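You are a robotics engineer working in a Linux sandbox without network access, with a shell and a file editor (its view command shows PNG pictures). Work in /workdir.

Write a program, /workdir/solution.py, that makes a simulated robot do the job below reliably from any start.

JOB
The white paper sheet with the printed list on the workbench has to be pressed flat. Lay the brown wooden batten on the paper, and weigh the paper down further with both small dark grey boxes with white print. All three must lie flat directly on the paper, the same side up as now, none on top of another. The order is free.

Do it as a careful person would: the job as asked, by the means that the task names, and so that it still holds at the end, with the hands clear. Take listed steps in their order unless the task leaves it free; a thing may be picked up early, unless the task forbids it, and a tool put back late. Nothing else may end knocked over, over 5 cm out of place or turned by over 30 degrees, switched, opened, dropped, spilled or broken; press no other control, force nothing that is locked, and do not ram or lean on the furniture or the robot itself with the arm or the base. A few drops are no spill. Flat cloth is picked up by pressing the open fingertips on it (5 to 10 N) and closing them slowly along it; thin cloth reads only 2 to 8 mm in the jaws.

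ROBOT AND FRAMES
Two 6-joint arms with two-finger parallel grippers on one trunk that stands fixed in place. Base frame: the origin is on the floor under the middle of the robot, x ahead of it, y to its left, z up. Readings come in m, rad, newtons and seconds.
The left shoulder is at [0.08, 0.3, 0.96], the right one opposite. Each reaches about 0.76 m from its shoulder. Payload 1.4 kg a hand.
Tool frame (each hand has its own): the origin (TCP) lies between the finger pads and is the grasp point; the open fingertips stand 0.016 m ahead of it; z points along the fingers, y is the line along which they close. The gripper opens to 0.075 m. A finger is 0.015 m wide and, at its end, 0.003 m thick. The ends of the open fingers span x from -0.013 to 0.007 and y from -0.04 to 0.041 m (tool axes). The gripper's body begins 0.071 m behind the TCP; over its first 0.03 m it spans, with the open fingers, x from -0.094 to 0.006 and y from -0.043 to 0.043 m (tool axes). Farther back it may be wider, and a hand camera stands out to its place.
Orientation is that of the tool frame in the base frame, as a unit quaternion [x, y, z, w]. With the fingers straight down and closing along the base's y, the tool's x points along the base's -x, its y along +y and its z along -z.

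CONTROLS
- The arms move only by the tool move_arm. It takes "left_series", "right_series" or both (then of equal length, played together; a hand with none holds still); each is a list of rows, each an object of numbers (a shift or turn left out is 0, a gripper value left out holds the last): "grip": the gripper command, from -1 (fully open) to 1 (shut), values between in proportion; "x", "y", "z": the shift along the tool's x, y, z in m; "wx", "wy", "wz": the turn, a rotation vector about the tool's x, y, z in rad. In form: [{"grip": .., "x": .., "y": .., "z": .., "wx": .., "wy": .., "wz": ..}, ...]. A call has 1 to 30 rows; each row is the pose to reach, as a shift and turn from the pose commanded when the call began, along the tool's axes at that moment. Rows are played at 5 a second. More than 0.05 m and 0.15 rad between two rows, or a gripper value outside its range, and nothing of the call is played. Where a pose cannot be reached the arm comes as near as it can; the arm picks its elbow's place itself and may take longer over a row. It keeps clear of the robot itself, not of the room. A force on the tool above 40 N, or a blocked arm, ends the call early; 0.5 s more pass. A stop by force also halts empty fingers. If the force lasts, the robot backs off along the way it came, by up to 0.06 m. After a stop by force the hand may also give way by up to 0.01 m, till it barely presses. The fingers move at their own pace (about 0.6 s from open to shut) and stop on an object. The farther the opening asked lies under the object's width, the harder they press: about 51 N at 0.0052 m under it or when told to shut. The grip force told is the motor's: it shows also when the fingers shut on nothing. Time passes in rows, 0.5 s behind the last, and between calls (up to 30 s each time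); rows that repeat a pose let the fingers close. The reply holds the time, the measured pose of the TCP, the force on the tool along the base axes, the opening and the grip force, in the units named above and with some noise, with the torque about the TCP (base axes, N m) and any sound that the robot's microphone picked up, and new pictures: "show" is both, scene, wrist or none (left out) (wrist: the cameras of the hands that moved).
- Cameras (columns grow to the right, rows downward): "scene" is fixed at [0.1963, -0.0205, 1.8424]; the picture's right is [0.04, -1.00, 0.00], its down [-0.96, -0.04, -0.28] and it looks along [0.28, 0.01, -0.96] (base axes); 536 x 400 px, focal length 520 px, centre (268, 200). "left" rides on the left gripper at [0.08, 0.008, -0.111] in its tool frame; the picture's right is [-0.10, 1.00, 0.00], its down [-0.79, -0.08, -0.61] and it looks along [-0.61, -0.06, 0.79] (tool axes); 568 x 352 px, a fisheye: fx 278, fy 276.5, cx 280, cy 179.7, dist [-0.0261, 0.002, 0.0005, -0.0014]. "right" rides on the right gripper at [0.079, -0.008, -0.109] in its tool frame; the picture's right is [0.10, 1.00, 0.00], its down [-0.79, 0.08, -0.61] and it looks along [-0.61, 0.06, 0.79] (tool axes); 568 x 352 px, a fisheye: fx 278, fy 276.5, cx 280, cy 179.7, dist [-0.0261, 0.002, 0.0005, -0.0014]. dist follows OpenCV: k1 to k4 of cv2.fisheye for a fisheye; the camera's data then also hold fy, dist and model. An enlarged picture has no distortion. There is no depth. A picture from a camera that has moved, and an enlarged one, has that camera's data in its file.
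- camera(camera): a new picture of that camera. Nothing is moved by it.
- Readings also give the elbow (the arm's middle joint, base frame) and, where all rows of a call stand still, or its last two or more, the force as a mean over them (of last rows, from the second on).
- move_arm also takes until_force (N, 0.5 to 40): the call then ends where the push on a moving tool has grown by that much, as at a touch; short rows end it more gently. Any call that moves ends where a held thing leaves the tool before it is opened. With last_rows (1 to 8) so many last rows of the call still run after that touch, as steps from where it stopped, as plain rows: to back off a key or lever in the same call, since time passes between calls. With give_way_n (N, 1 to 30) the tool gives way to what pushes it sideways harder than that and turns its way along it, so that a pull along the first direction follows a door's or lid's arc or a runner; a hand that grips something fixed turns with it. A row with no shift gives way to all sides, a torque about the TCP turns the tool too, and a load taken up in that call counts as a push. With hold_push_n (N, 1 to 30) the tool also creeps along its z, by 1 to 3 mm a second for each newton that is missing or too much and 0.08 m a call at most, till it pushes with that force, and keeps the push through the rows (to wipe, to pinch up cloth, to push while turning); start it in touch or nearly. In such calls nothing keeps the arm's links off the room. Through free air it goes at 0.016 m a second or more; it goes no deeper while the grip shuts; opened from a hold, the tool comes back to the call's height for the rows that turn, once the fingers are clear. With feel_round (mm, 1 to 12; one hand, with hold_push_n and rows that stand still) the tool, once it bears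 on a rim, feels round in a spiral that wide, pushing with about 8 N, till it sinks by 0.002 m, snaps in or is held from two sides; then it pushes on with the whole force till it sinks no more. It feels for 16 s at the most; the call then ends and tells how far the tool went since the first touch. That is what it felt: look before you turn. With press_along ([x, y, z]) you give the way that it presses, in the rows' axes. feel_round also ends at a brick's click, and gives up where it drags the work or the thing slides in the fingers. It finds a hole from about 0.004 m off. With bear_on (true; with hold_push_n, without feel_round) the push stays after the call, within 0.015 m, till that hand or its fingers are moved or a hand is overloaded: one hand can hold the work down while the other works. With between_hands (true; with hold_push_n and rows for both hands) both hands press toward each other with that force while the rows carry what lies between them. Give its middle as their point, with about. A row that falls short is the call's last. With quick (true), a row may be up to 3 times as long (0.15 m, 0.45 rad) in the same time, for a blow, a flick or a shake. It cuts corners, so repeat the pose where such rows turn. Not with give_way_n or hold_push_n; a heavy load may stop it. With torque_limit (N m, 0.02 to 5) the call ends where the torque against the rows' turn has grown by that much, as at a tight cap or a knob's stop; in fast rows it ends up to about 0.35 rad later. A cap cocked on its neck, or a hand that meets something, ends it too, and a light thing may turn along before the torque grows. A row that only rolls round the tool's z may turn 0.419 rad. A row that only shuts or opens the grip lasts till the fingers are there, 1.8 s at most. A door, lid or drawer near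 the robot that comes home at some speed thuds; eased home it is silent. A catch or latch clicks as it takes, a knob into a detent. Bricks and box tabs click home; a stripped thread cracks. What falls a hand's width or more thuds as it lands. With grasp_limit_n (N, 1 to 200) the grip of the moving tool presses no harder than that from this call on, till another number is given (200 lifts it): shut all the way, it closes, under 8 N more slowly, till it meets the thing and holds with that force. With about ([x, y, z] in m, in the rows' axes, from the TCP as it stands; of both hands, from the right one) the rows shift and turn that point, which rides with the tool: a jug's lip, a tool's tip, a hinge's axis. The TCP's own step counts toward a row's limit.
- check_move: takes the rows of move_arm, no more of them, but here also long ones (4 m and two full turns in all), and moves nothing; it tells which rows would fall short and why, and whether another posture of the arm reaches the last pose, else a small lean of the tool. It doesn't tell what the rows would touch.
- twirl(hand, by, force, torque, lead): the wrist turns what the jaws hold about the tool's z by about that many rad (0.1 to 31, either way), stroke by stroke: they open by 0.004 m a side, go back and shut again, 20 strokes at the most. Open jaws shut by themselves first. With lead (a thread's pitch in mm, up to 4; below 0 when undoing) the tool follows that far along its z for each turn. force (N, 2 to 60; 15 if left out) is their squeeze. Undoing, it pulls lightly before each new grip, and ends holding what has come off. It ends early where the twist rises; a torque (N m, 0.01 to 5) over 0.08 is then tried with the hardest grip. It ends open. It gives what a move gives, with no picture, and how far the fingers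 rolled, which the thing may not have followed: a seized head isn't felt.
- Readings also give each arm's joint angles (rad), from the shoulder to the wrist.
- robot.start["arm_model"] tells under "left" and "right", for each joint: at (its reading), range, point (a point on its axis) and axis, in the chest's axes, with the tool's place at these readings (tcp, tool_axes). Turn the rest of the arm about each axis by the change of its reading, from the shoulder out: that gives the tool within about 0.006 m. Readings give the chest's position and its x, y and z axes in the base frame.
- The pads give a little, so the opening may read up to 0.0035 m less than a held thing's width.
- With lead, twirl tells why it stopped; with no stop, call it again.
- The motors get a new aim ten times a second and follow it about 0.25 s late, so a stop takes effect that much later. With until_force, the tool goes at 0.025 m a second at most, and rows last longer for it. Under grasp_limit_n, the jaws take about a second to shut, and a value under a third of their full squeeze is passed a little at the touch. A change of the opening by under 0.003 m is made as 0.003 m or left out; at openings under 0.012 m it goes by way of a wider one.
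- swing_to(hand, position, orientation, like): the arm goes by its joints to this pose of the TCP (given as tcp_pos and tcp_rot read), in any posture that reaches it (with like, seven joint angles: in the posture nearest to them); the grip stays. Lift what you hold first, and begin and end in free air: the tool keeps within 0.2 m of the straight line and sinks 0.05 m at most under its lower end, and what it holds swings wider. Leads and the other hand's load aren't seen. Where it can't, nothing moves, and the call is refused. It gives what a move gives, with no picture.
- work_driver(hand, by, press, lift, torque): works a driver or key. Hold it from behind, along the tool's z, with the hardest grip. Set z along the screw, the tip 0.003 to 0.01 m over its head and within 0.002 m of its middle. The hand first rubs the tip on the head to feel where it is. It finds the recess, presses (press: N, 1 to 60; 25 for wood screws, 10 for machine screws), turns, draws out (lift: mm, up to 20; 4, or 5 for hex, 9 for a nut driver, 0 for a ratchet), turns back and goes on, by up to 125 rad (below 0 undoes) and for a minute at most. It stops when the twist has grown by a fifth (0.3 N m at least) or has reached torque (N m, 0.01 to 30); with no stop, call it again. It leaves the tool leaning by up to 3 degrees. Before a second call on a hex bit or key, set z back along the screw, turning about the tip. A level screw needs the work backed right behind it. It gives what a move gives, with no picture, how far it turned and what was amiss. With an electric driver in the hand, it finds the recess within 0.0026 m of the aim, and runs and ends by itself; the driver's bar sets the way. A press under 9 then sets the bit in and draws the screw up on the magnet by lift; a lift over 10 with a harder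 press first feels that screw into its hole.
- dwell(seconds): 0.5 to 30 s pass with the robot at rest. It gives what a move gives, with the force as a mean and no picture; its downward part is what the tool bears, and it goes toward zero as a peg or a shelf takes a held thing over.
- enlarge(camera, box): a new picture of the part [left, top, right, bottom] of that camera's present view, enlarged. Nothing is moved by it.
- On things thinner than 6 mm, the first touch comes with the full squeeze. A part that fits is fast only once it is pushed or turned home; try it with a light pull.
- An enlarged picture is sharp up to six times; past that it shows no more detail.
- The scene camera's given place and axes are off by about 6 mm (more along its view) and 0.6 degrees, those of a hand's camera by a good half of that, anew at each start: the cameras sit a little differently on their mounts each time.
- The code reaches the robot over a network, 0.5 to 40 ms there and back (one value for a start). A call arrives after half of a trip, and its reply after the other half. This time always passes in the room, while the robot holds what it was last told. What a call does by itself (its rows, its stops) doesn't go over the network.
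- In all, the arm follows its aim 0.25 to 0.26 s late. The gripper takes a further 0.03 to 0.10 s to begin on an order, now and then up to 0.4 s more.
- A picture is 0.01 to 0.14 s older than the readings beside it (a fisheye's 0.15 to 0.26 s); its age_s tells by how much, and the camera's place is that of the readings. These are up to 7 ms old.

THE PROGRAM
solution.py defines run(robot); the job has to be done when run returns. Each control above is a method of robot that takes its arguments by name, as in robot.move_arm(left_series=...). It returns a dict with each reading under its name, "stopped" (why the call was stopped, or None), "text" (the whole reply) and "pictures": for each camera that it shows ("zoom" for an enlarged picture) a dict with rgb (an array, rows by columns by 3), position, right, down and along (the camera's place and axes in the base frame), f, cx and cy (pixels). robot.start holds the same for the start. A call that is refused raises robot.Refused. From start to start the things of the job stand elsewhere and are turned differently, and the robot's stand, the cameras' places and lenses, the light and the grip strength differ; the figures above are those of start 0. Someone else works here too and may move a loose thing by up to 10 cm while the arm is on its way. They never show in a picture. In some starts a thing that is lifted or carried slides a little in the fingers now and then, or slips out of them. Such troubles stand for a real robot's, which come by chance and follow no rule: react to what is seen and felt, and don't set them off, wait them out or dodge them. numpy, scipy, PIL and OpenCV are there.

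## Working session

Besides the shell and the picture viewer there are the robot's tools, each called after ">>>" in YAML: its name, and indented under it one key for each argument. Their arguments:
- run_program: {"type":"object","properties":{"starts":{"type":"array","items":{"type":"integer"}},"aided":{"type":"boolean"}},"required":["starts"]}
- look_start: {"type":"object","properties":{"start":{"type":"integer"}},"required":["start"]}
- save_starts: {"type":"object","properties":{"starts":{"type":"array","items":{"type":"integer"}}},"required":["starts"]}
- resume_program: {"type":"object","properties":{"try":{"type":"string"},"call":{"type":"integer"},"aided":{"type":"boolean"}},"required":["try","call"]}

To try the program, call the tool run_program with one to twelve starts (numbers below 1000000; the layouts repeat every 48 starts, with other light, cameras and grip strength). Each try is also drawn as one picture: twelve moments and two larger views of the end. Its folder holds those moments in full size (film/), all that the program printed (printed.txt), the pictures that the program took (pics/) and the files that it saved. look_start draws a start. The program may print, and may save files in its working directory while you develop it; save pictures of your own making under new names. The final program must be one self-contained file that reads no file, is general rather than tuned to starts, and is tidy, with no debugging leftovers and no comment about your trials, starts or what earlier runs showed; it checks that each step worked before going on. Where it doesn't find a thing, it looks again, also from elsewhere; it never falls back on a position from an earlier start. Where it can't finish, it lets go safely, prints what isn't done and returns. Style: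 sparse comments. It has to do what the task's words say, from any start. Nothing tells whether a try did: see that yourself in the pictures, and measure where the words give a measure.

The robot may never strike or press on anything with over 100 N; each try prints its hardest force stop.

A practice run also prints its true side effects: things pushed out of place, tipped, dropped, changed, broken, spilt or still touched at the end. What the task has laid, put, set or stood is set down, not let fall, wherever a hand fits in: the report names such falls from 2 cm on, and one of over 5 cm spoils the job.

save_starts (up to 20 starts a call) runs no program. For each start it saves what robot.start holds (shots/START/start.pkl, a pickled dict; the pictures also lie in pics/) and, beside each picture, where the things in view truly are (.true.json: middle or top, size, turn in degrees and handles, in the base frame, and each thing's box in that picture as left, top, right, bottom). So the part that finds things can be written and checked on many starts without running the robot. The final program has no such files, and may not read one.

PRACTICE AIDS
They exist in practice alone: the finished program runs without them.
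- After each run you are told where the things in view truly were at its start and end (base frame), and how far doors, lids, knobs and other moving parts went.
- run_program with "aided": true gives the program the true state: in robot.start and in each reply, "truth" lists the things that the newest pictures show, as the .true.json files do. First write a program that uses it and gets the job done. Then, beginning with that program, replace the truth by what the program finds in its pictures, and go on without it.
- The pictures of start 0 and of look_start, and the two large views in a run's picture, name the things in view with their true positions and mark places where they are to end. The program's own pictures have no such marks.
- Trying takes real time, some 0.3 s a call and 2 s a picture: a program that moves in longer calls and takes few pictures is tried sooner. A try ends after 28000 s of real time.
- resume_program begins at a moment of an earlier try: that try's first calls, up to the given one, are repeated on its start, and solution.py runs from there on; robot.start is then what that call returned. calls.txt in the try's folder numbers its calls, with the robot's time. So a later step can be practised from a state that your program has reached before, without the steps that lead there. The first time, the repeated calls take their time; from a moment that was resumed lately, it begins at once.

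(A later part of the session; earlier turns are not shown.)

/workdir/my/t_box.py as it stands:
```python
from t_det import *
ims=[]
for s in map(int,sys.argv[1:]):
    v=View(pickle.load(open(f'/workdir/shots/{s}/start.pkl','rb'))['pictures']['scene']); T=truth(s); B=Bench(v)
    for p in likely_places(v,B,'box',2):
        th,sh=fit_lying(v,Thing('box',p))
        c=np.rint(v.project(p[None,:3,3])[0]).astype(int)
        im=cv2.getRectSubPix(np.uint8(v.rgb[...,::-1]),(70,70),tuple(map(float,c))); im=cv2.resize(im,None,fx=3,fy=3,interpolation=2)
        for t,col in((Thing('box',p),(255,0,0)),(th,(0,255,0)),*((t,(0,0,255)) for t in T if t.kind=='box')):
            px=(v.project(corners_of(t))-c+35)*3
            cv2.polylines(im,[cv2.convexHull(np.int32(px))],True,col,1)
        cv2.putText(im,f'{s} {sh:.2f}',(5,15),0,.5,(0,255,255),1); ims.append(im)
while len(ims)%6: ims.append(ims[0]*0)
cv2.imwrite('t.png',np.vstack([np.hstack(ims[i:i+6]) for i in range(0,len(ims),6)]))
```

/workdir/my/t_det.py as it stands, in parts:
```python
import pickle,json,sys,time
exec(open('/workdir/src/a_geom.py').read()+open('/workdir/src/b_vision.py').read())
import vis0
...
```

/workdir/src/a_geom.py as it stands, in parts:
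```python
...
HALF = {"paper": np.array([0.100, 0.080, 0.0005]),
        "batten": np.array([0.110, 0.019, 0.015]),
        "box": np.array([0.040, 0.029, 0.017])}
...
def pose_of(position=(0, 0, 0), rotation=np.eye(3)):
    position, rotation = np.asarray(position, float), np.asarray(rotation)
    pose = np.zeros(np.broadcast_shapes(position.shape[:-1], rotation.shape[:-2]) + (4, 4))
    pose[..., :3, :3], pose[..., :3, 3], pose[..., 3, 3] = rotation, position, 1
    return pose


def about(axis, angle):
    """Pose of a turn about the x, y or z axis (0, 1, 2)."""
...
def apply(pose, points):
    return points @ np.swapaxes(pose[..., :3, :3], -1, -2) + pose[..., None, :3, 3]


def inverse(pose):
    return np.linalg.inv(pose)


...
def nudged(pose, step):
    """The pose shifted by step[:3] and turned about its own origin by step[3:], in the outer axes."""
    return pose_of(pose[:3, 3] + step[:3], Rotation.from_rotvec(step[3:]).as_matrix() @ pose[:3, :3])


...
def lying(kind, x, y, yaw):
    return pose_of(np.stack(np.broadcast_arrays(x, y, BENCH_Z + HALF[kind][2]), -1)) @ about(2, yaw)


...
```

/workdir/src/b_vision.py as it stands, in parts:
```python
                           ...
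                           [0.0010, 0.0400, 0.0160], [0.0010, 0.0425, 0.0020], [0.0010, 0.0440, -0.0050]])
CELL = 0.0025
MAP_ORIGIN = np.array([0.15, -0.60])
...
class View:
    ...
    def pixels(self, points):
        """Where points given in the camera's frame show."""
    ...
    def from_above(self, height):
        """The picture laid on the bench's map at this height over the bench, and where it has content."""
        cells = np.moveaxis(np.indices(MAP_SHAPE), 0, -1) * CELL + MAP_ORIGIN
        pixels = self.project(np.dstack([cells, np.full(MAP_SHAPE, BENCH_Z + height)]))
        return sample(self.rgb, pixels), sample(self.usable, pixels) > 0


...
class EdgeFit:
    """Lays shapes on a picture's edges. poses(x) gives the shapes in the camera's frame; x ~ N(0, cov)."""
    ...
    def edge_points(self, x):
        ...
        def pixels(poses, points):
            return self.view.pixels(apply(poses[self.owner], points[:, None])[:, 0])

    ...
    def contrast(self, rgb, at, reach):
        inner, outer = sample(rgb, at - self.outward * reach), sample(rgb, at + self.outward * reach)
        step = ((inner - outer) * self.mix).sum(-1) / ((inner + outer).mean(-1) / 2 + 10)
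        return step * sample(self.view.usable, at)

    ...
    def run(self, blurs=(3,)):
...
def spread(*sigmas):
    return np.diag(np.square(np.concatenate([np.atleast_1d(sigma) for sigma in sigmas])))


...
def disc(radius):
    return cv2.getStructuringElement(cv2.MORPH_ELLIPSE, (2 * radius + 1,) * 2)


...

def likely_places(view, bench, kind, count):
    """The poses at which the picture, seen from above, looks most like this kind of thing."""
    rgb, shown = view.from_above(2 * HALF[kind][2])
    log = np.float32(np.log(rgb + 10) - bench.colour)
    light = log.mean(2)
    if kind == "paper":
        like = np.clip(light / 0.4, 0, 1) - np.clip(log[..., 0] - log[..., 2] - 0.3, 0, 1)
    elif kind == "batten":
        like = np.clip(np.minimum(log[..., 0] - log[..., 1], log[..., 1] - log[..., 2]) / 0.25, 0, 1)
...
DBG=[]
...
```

View /workdir/my/t.png

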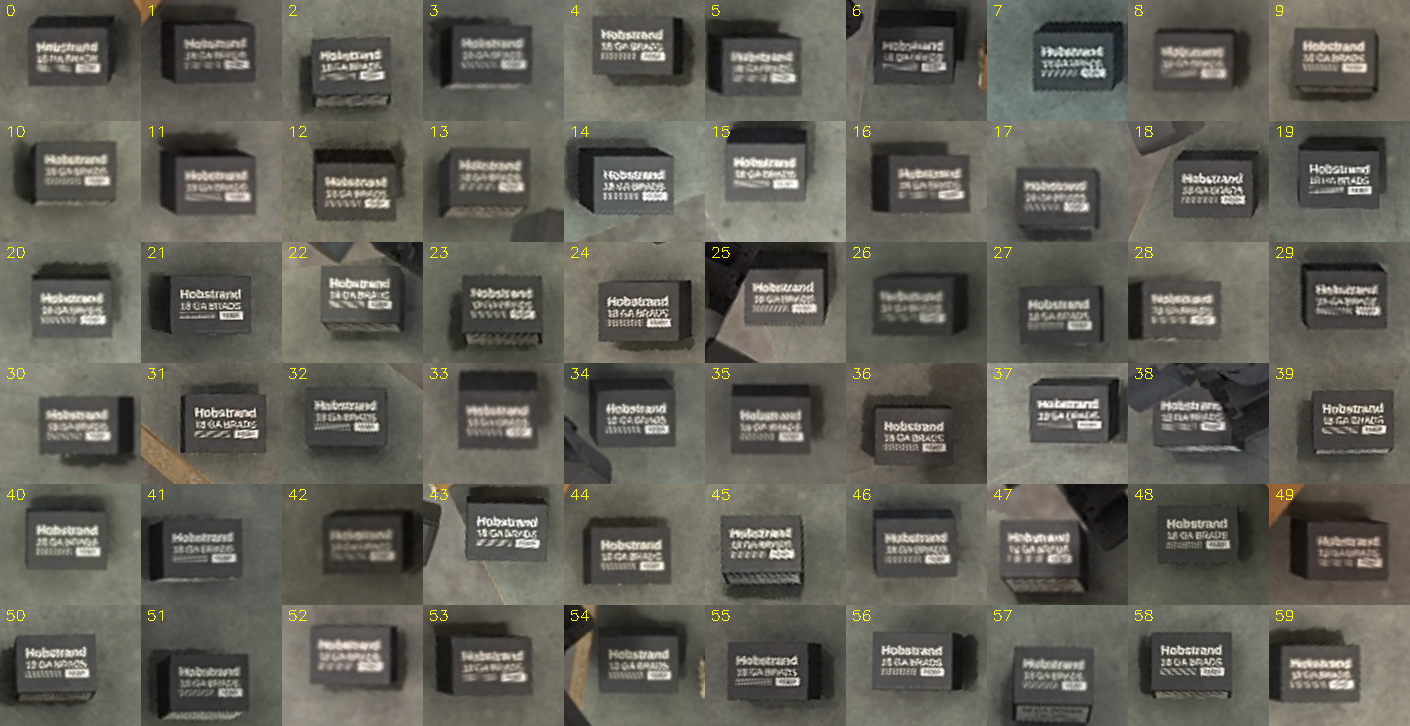

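```bash
cd /workdir; python3 - <<'E'
s=open('src/b_vision.py').read()
a=s.index('def likely_places'); b=s.index('DBG=[]')
new='''def zone_mean(image, yaw, half, inner, outer):
    """Mean of the image over the band from inner to outer (m) around a turned rectangle's rim."""
    span = int((np.hypot(*half) + 0.03) / CELL)
    offsets = np.moveaxis(np.mgrid[-span:span + 1, -span:span + 1], 0, -1) * CELL
    beyond = (np.abs(offsets @ about(2, yaw)[:2, :2]) - half).max(-1)
    zone = np.clip(np.minimum(beyond - inner, outer - beyond) / CELL + 0.5, 0, 1)
    return cv2.filter2D(image, -1, zone / zone.sum())


def likely_places(view, bench, kind, count):
    """The poses at which the picture, seen from above, looks most like this kind of thing."""
    rgb, shown = view.from_above(2 * HALF[kind][2])
    log = np.float32(np.log(rgb + 10) - bench.colour)
    light = log.mean(2)
    if kind == "paper":
        like = np.clip(light / 0.4, 0, 1) - np.clip(log[..., 0] - log[..., 2] - 0.3, 0, 1)
    else:
        like = np.clip(np.minimum(log[..., 0] - log[..., 1], log[..., 1] - log[..., 2]) / 0.25, 0, 1)
    like *= shown

    def score(yaw):
        if kind != "box":
            return zone_mean(like, yaw, HALF[kind][:2], -0.025, 0) - zone_mean(like, yaw, HALF[kind][:2], 0.003, 0.02)
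        border, square = (zone_mean(light ** power, yaw, HALF[kind][:2], -0.007, -0.002) for power in (1, 2))
        printed = np.minimum(zone_mean(light, yaw, PRINT_HALF, -0.008, 0), zone_mean(light, yaw, PRINT_HALF, -0.02, -0.008))
        odd = np.sqrt(np.abs(square - border ** 2)) + np.abs(border - np.clip(border, -0.8, 0))
        return (np.minimum(printed - border, 0.5) - 1.5 * odd) * 2

    yaws = np.radians(np.arange(0, 180, 6))
    scores = np.array([score(yaw) for yaw in yaws])
    best = scores.max(0) * cv2.dilate(bench.top, disc(30)) * shown
    places = []
    for _ in range(count):
        i, j = np.unravel_index(best.argmax(), best.shape)
        if best[i, j] < 0.05:
            break
        places.append(lying(kind, *(MAP_ORIGIN + CELL * np.array([i, j])), yaws[scores[:, i, j].argmax()]))
        DBG.append(best[i, j])
        cv2.circle(best, (int(j), int(i)), 18, 0, -1)
    return places


'''
s=s[:a]+new+s[b:]
s=s.replace('CELL = 0.0025','PRINT_HALF = np.array([0.030, 0.017])\nCELL = 0.0025')
open('src/b_vision.py','w').write(s)
E
cd my; python3 t_det.py $(seq 0 59); python3 t_box.py $(seq 0 17)
```

```text
[]
paper good low [ 0.65  0.8  58.    0.75  0.85  9.    0.75  0.87 11.    0.76  0.87  4.    0.78  0.78 24.  ] minscore 0.7116755843162537 max rank 0.0 err 9.695595243933129 21.16847999990035 0.9114337479518468
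   bad high []
batten good low [ 0.62  0.87 12.    0.8   0.85 42.    0.82  0.87 23.    0.82  0.84 30.    0.84  0.78 16.  ] minscore 0.7413995265960693 max rank 0.0 err 9.963367710919583 19.180140847780837 1.46163548065104
   bad high []
box good low [ 0.27  0.75 50.    0.3   0.59 21.    0.35  0.7  19.    0.42  0.7  32.    0.43  0.47 36.  ] minscore 0.26781320571899414 max rank 2.0 err 10.334948541363653 24.328281275721988 3.3672379926537985
   bad high [  0.38   0.07  17.     3.   206.04   0.39   0.1   35.     2.   312.56   0.4    0.13  39.     3.   154.07   0.49   0.15  51.     2.   308.98   0.52   0.11  18.     2.   129.67]
138.95821809768677
```

View /workdir/my/t.png

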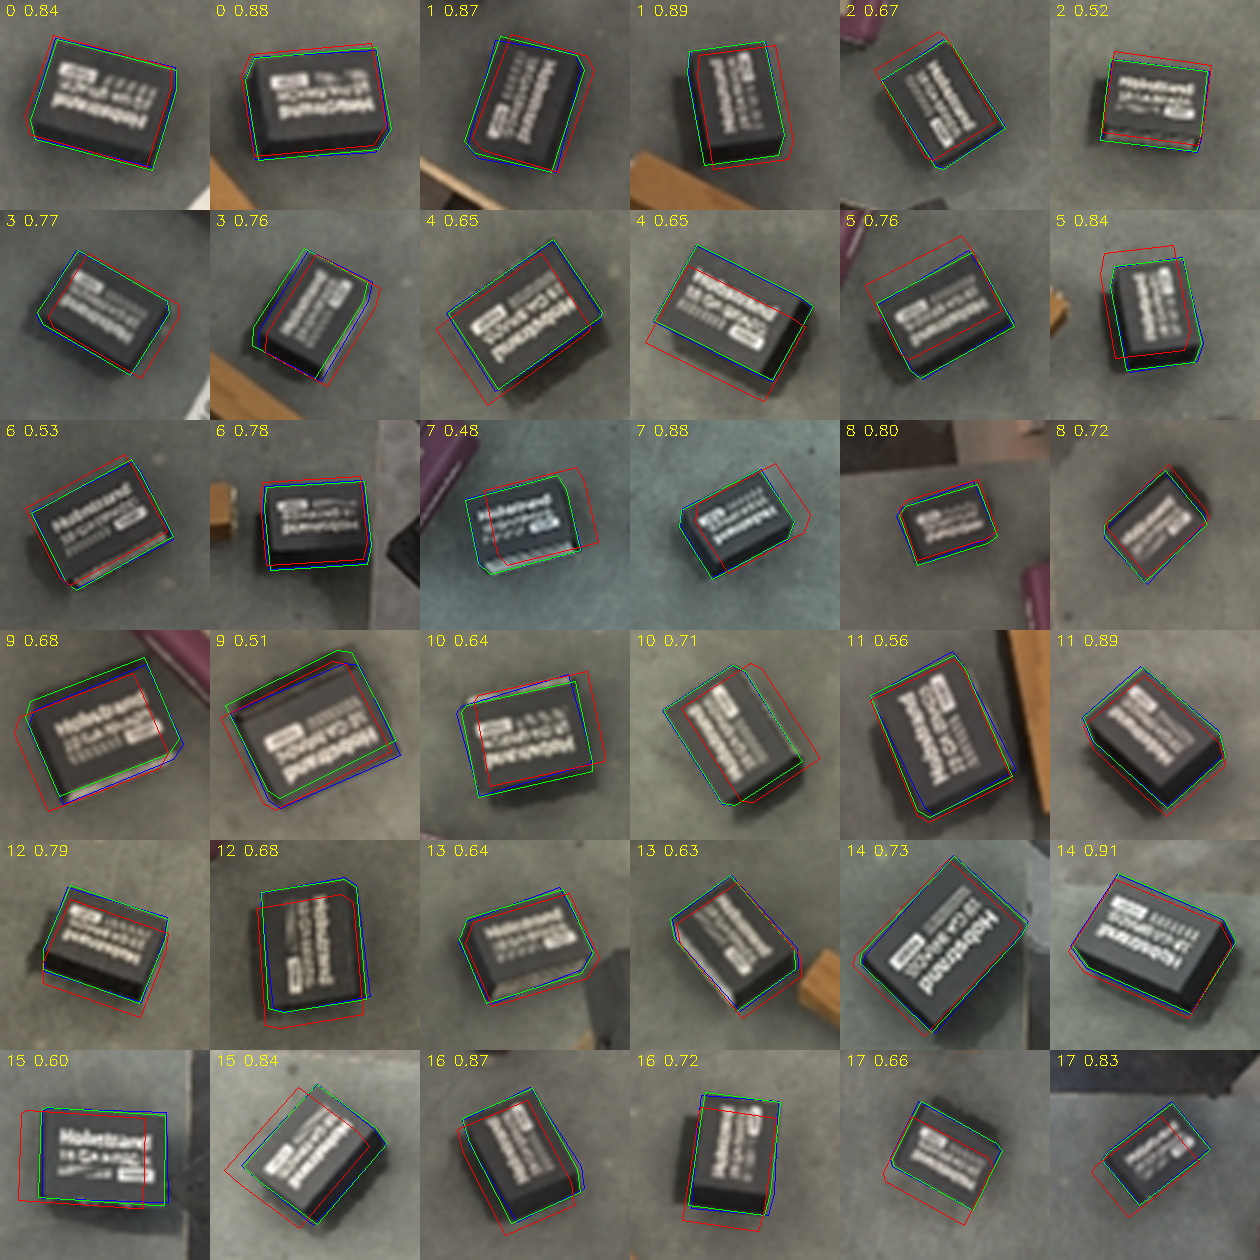

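```bash
cd /workdir/my; cat > t_f.py <<'E'
from t_det import *
def load(s,side):
    d=pickle.load(open(f'/workdir/shots/{s}/start.pkl','rb')); v=View(d['pictures'][side])
    tool=pose_of(d[side+'_tcp_pos'],Rotation.from_quat(d[side+'_tcp_rot']).as_matrix())
    return v,inverse(tool)@v.pose,d[side+'_grip_width']
if __name__=='__main__':
  ims=[]
  for s in (0,1,2,3):
    for side in('left','right'):
        v,m,w=load(s,side)
        E=EdgeFit(v,['fingers'],lambda x:inverse(m@nudged(np.eye(4),x))[None],spread([.0025]*2,.004,[.004]*3)); f=E.run((2,))
        im=cv2.resize(np.uint8(np.clip(v.rgb*1.6,0,255))[100:280,150:410,::-1],None,fx=2.5,fy=2.5,interpolation=2)
        for p in E.at: cv2.circle(im,tuple(np.int32((p-[150,100]+.5)*2.5)),1,(0,255,0),-1)
        ims.append(im); print(f.x*1000,f.matched,f.seen,w)
  cv2.imwrite('t.png',np.vstack([np.hstack(ims[i:i+2]) for i in range(0,6,2)]))
E
python3 t_f.py
```

```text
[-3.11  2.87  2.   -1.11 -1.22  0.06] [18.92] [39.41] 0.0749
[-1.42 -0.59  0.25  0.17 -0.66 -0.1 ] [26.95] [39.94] 0.0749
[-4.75  0.45  3.22 -0.2  -2.06  0.1 ] [21.48] [39.75] 0.0749
[ 0.12  4.96  9.51 -1.82 -0.05 -0.02] [33.84] [41.4] 0.0749
[-0.1   1.74  3.26 -0.63  0.02  0.  ] [20.28] [40.21] 0.0749
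[-0.36  2.57  1.16 -0.96 -0.18 -0.27] [20.92] [39.44] 0.0749
[ 0.25  1.09  2.14 -0.42  0.09  0.  ] [14.78] [39.56] 0.0751
[-0.75  2.71  5.86 -1.06 -0.37 -0.03] [35.2] [40.58] 0.0751
```

View /workdir/my/t.png

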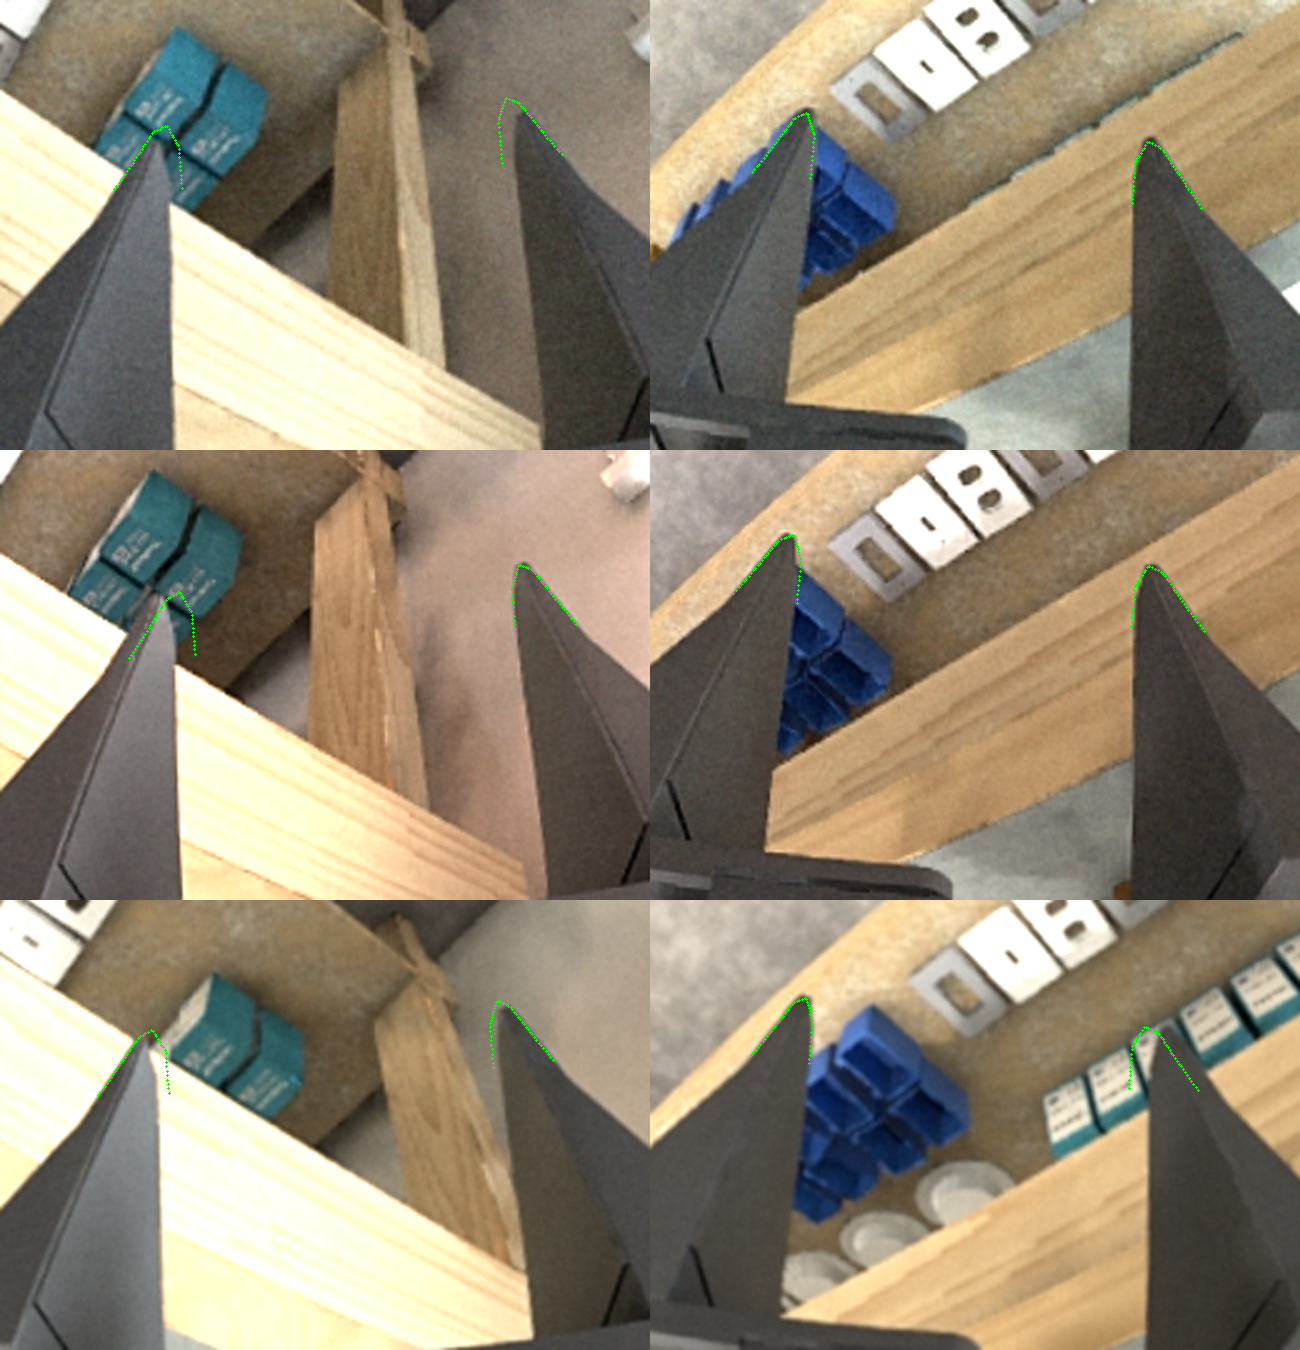

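```bash
cd /workdir/my; cat > t_f2.py <<'E'
from t_f import *
acc={}
for side in('left','right'):
    L=[]
    for s in range(60):
        v,m,w=load(s,side); g=np.log(v.rgb.mean(2)+10); L.append(g-np.median(g[260:330,170:200]))
    acc[side]=np.median(L,0); print(m[:3].round(4))
im=np.vstack([cv2.resize(np.uint8(np.clip(acc[k][110:352,70:490]*120+90,0,255)),None,fx=2.5,fy=2.5,interpolation=2) for k in acc])
cv2.imwrite('t.png',im)
E
python3 t_f2.py
```

```text
[[-0.1  -0.79 -0.61  0.08]
 [ 1.   -0.08 -0.06  0.01]
 [-0.   -0.61  0.79 -0.11]]
[[ 0.1  -0.79 -0.61  0.08]
 [ 1.    0.08  0.06 -0.01]
 [-0.   -0.61  0.79 -0.11]]
```

View /workdir/my/t.png

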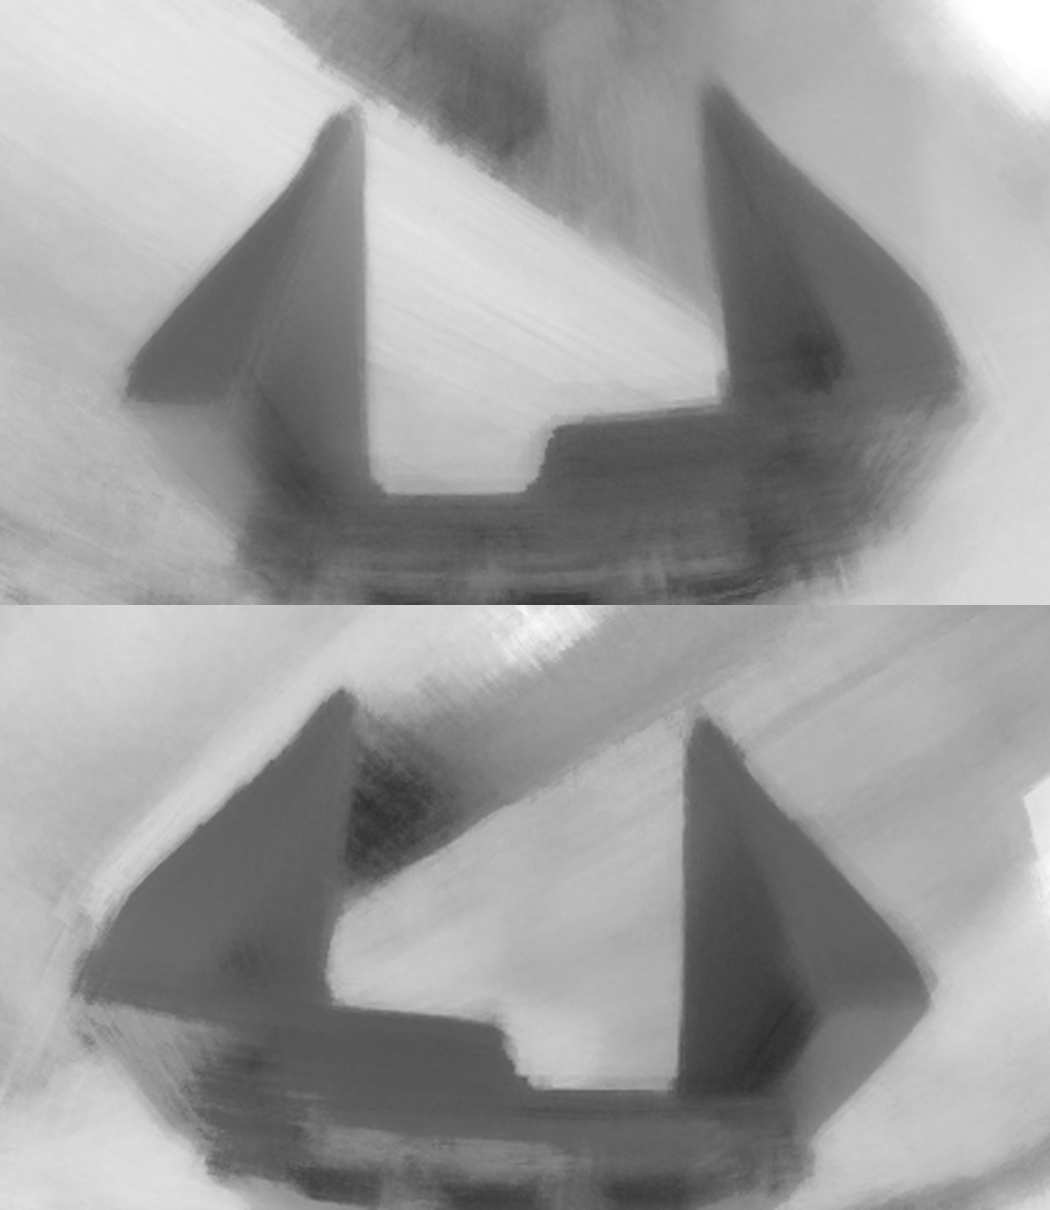

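```bash
cd /workdir/my; cat > t_f3.py <<'E'
from t_f import *
import t_det
np.set_printoptions(precision=4)
v,m,w=load(0,'left')
def ray(px):
    d=(np.array(px)-v.centre)/v.focal; th=np.linalg.norm(d); a=th
    for _ in range(9): a=th/np.polyval([*v.dist[::-1],1],a*a)
    return m[:3,:3]@np.r_[d/th*np.sin(a),np.cos(a)]
def hit(px,ax,val): r=ray(px); return m[:3,3]+r*(val-m[ax,3])/r[ax]
O=np.array([hit((217,230),1,-.0375),hit((216,160),1,-.0375),hit((210.6,152.6),1,-.039),hit((202,158),0,.004),hit((186,184),0,.006),hit((160,211),0,.006)])*[1,-1,1]
print(O)
E
python3 t_f3.py
```

```text
[[-0.0324  0.0375 -0.0077]
 [-0.0064  0.0375  0.0249]
 [ 0.0001  0.039   0.0233]
 [ 0.004   0.0406  0.012 ]
 [ 0.006   0.0424 -0.013 ]
 [ 0.006   0.0502 -0.0309]]
```

```bash
cd /workdir/my; cat >> t_f3.py <<'E'
O=np.array([hit((217,230),1,-.0365),hit((217,180),2,.016),hit((215.5,160),2,.016),hit((210.6,152.6),2,.016),hit((202,158),0,.006),hit((186,184),0,.006),hit((160,211),0,.006)])*[1,-1,1]
D=[load(s,side) for s in range(48) for side in('left','right')]
cov=spread([.0025]*2,.004,[.004]*3)
for it in range(5):
    t_det.FINGER_OUTLINE=O; X=[];A=[];b=[];S=[]
    for v,m_,w in D:
        E=EdgeFit(v,['fingers'],lambda x:inverse(nudged(m_,x))[None],cov); f=E.run((4,2)); sh=f.matched[0]/f.seen[0]; S.append(sh)
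        if sh<np.array([.4,.5,.55,.6,.6])[it]: continue
        X.append(f.x); E.edge_points(f.x)
        off=np.arange(-4,4.1,.25); st=E.contrast(E.rgb,E.at+off[:,None,None]*E.outward,1.); pk=st.argmax(0); ok=(st.max(0)>.15)&(pk>0)&(pk<len(off)-1)
        # vertex jacobian
        at0,out=E.at.copy(),E.outward.copy(); cam=inverse(nudged(m_,f.x))
        cs=[O[::-1],O*(1,-1,1)]; n=len(O); W=[]
        for c,idx,sg in((cs[0],np.arange(n)[::-1],1),(cs[1],np.arange(n),-1)):
            for k in range(n-1):
                L=np.linalg.norm(c[k+1]-c[k]); pl=np.linspace(.0005,L-.0005,int(L/.001))/L
                for p in pl: r=np.zeros(n); r[idx[k]]=1-p; r[idx[k+1]]=p; W.append((r,sg))
        sg=np.array([w_[1] for w_ in W]); W=np.array([w_[0] for w_ in W]); P=(W@O); P[:,1]*=sg
        J=[]
        for k in range(n):
            for a in range(3):
                d=np.zeros((len(P),3)); d[:,a]=W[:,k]*1e-5*(sg if a==1 else 1); J.append(((v.pixels(apply(cam,P+d))-v.pixels(apply(cam,P)))*out).sum(1)/1e-5)
        J=np.array(J).T; A.append(J[ok]); b.append(off[pk][ok])
    A,b=np.vstack(A),np.concatenate(b); w=1/(1+b**2)
    d=np.linalg.solve(A.T@(A*w[:,None])+np.eye(A.shape[1])*3e8,A.T@(w*b)).reshape(-1,3); X=np.array(X)
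    print(it,len(X),np.percentile(S,[5,25,50,75]),'mean',X.mean(0)*1000,'sd',X.std(0)*1000,np.abs(d).max()*1000)
    mu=X.mean(0); O=O+d-[mu[0],0,mu[2]]
print(repr(O.round(4)))
E
time python3 t_f3.py
```

```text
[[-0.0324  0.0375 -0.0077]
 [-0.0064  0.0375  0.0249]
 [ 0.0001  0.039   0.0233]
 [ 0.004   0.0406  0.012 ]
 [ 0.006   0.0424 -0.013 ]
 [ 0.006   0.0502 -0.0309]]
0 96 [0.5197 0.6562 0.7406 0.9035] mean [-3.9389 -0.6478  5.0315  0.3079 -0.4064  0.116 ] sd [2.3673 2.2832 3.4017 1.4329 0.5848 0.8011] 0.36124200310831556
1 96 [0.6884 0.7839 0.8499 0.9738] mean [-0.9299 -0.3326  1.9067 -0.2282  0.2101  0.2076] sd [2.682  2.311  3.1681 1.4739 0.5673 0.8193] 0.35069315833443226
2 96 [0.7066 0.7981 0.8554 0.9804] mean [-0.0208 -0.3379  0.1152 -0.3989  0.0995  0.2622] sd [2.723  2.2974 3.1458 1.4932 0.6182 0.874 ] 0.2333154966560393
3 96 [0.7012 0.8005 0.8524 0.9778] mean [-0.0181 -0.3349  0.0435 -0.436   0.0131  0.271 ] sd [2.712  2.2996 3.1339 1.5032 0.6404 0.8938] 0.17903850470231297
4 96 [0.7045 0.8006 0.8548 0.974 ] mean [-0.0127 -0.3326  0.019  -0.4427  0.006   0.2736] sd [2.708  2.301  3.127  1.4968 0.647  0.8974] 0.16328970252769376
array([[-0.0247,  0.0366, -0.0173],
       [-0.0092,  0.0372,  0.0084],
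       [ 0.0041,  0.0353,  0.0088],
       [ 0.0105,  0.0368,  0.0095],
       [ 0.0103,  0.0387,  0.0019],
       [ 0.0108,  0.0423, -0.0192],
       [ 0.0108,  0.0504, -0.038 ]])
real	0m55.670s
user	1m45.325s
sys	0m4.062s
```

```bash
cd /workdir/my; cat > t_f4.py <<'E'
from t_f import *
import t_det
np.set_printoptions(precision=1)
O=t_det.FINGER_OUTLINE=np.array([[-0.0247,  0.0366, -0.0173],[-0.0092,  0.0372,  0.0084],[ 0.0041,  0.0353,  0.0088],[ 0.0105,  0.0368,  0.0095],[ 0.0103,  0.0387,  0.0019],[ 0.0108,  0.0423, -0.0192],[ 0.0108,  0.0504, -0.038 ]])
cov=spread([.0025]*2,.004,[.004]*3); ims=[]
for side in('left','right'):
    X=[]
    for s in range(24):
        v,m,w=load(s,side); E=EdgeFit(v,['fingers'],lambda x:inverse(nudged(m,x))[None],cov); f=E.run((4,2)); X.append(np.r_[f.x[:3]@m[:3,:3],f.x[3:]])
        if s<3:
          im=cv2.resize(np.uint8(np.clip(v.rgb*1.6,0,255))[100:280,150:410,::-1],None,fx=2.5,fy=2.5,interpolation=2)
          for p in E.at: cv2.circle(im,tuple(np.int32((p-[150,100]+.5)*2.5)),1,(0,255,0),-1)
          ims.append(im)
    X=np.array(X)*1000; print(side,X[:4],X.mean(0),X.std(0))
cv2.imwrite('t.png',np.hstack([np.vstack(ims[:3]),np.vstack(ims[3:])]))
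E
python3 t_f4.py; cat fing.py; cat /workdir/shots/3/pics/000_left.json
```

```text
left [[-3.9 -2.7  3.7  0.4  0.2  1. ]
 [-3.7 -1.6  2.2 -1.8  0.3  1.9]
 [-1.1 -2.1  1.6 -3.3  0.4  1.6]
 [-0.7 -3.9  3.1 -2.3  0.6  0.6]] [-0.7 -0.5  0.9 -1.2  0.1  0.5] [2.  2.5 3.3 1.1 0.6 0.9]
right [[ 0.9 -1.4 -2.7 -0.5  0.9 -0.2]
 [ 0.9  3.5  1.8 -1.1 -1.1  0.3]
 [-1.8  0.6  1.7  1.2 -0.1  0.3]
 [ 0.1  2.  -3.  -0.8 -0.2  0.5]] [ 0.2  0.5 -0.1  0.  -0.2 -0. ] [2.3 2.1 3.4 1.5 0.7 0.6]
from base1 import *
import cv2
L=pickle.load(open('../runs/008_start0/log.pkl','rb'))
for tag,side,r in L:
    if tag!='fing': continue
    v=vis0.View(r['pictures']['right']); p=np.array(r['right_tcp_pos']); R=Rot.from_quat(r['right_tcp_rot']).as_matrix(); w=r['right_grip_width']
    g=cv2.GaussianBlur(v.rgb.astype(np.float32).mean(2),(0,0),.6); print('w',w,'mount',np.round(R.T@(v.pos-p),4))
    ys=np.arange(-.09,.09,.0001)
    for z in(.018,.016,.014,.012,.008,.002,-.005,-.012,-.02,-.028,-.036):
        P=np.stack([0*ys+.006,ys,0*ys+z],-1); pr=cv2.remap(g,v.project(P@R.T+p).astype(np.float32)[None],None,1)[0]
        d=np.abs(np.diff((pr<115)*1)); e=ys[1:][d>0]; e=e[(abs(e)>w/2-.02)&(abs(e)<w/2+.025)]
        print('  z',z,np.round(e*1000,1))
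ms=[]
for s in range(60):
    d=pickle.load(open(f'../shots/{s}/start.pkl','rb'))
    for side in('left','right'):
        v=vis0.View(d['pictures'][side]); p=np.array(d[side+'_tcp_pos']); R=Rot.from_quat(d[side+'_tcp_rot']).as_matrix()
        ms.append(np.r_[R.T@(v.pos-p),R.T@v.R[:,2],v.f[0]])
ms=np.array(ms); print(ms[::2].mean(0).round(4),ms[::2].std(0).round(4),ms.min(0).round(3),ms.max(0).round(3))
for f in('005_start0','005_start2'):
  for side_ in('right','left'):
    X=[];M=[];prev=None
    for tag,side,r in pickle.load(open(f'../runs/{f}/log.pkl','rb')):
        if side!=side_ or tag not in('look',): continue
        qm=ik(side,np.array(r[side+'_tcp_pos']),Rot.from_quat(r[side+'_tcp_rot']).as_matrix())[0]; qc=ik(side,*r['cmd'])[0]
        if prev is not None: X.append(qc-qm); M.append(np.tanh((qc-prev)/.02))
        prev=qm
    X=np.degrees(X);M=np.array(M); o=[np.polyfit(M[:,k],X[:,k],1) for k in range(6)]
    print(f,side_,'d',np.round([a[0] for a in o],2),'bias',np.round([a[1] for a in o],2),'res',np.round([np.std(X[:,k]-np.polyval(o[k],M[:,k])) for k in range(6)],2))
{"position": [0.3165, 0.3095, 0.9961], "right": [0.0968, 0.9953, -0.0078], "down": [0.7852, -0.0715, 0.615], "along": [0.6115, -0.0656, -0.7885], "f": 278.0, "cx": 280.0, "cy": 179.7, "fy": 276.5, "dist": [-0.0261, 0.002, 0.0005, -0.0014], "model": "fisheye", "age_s": 0.239}
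```

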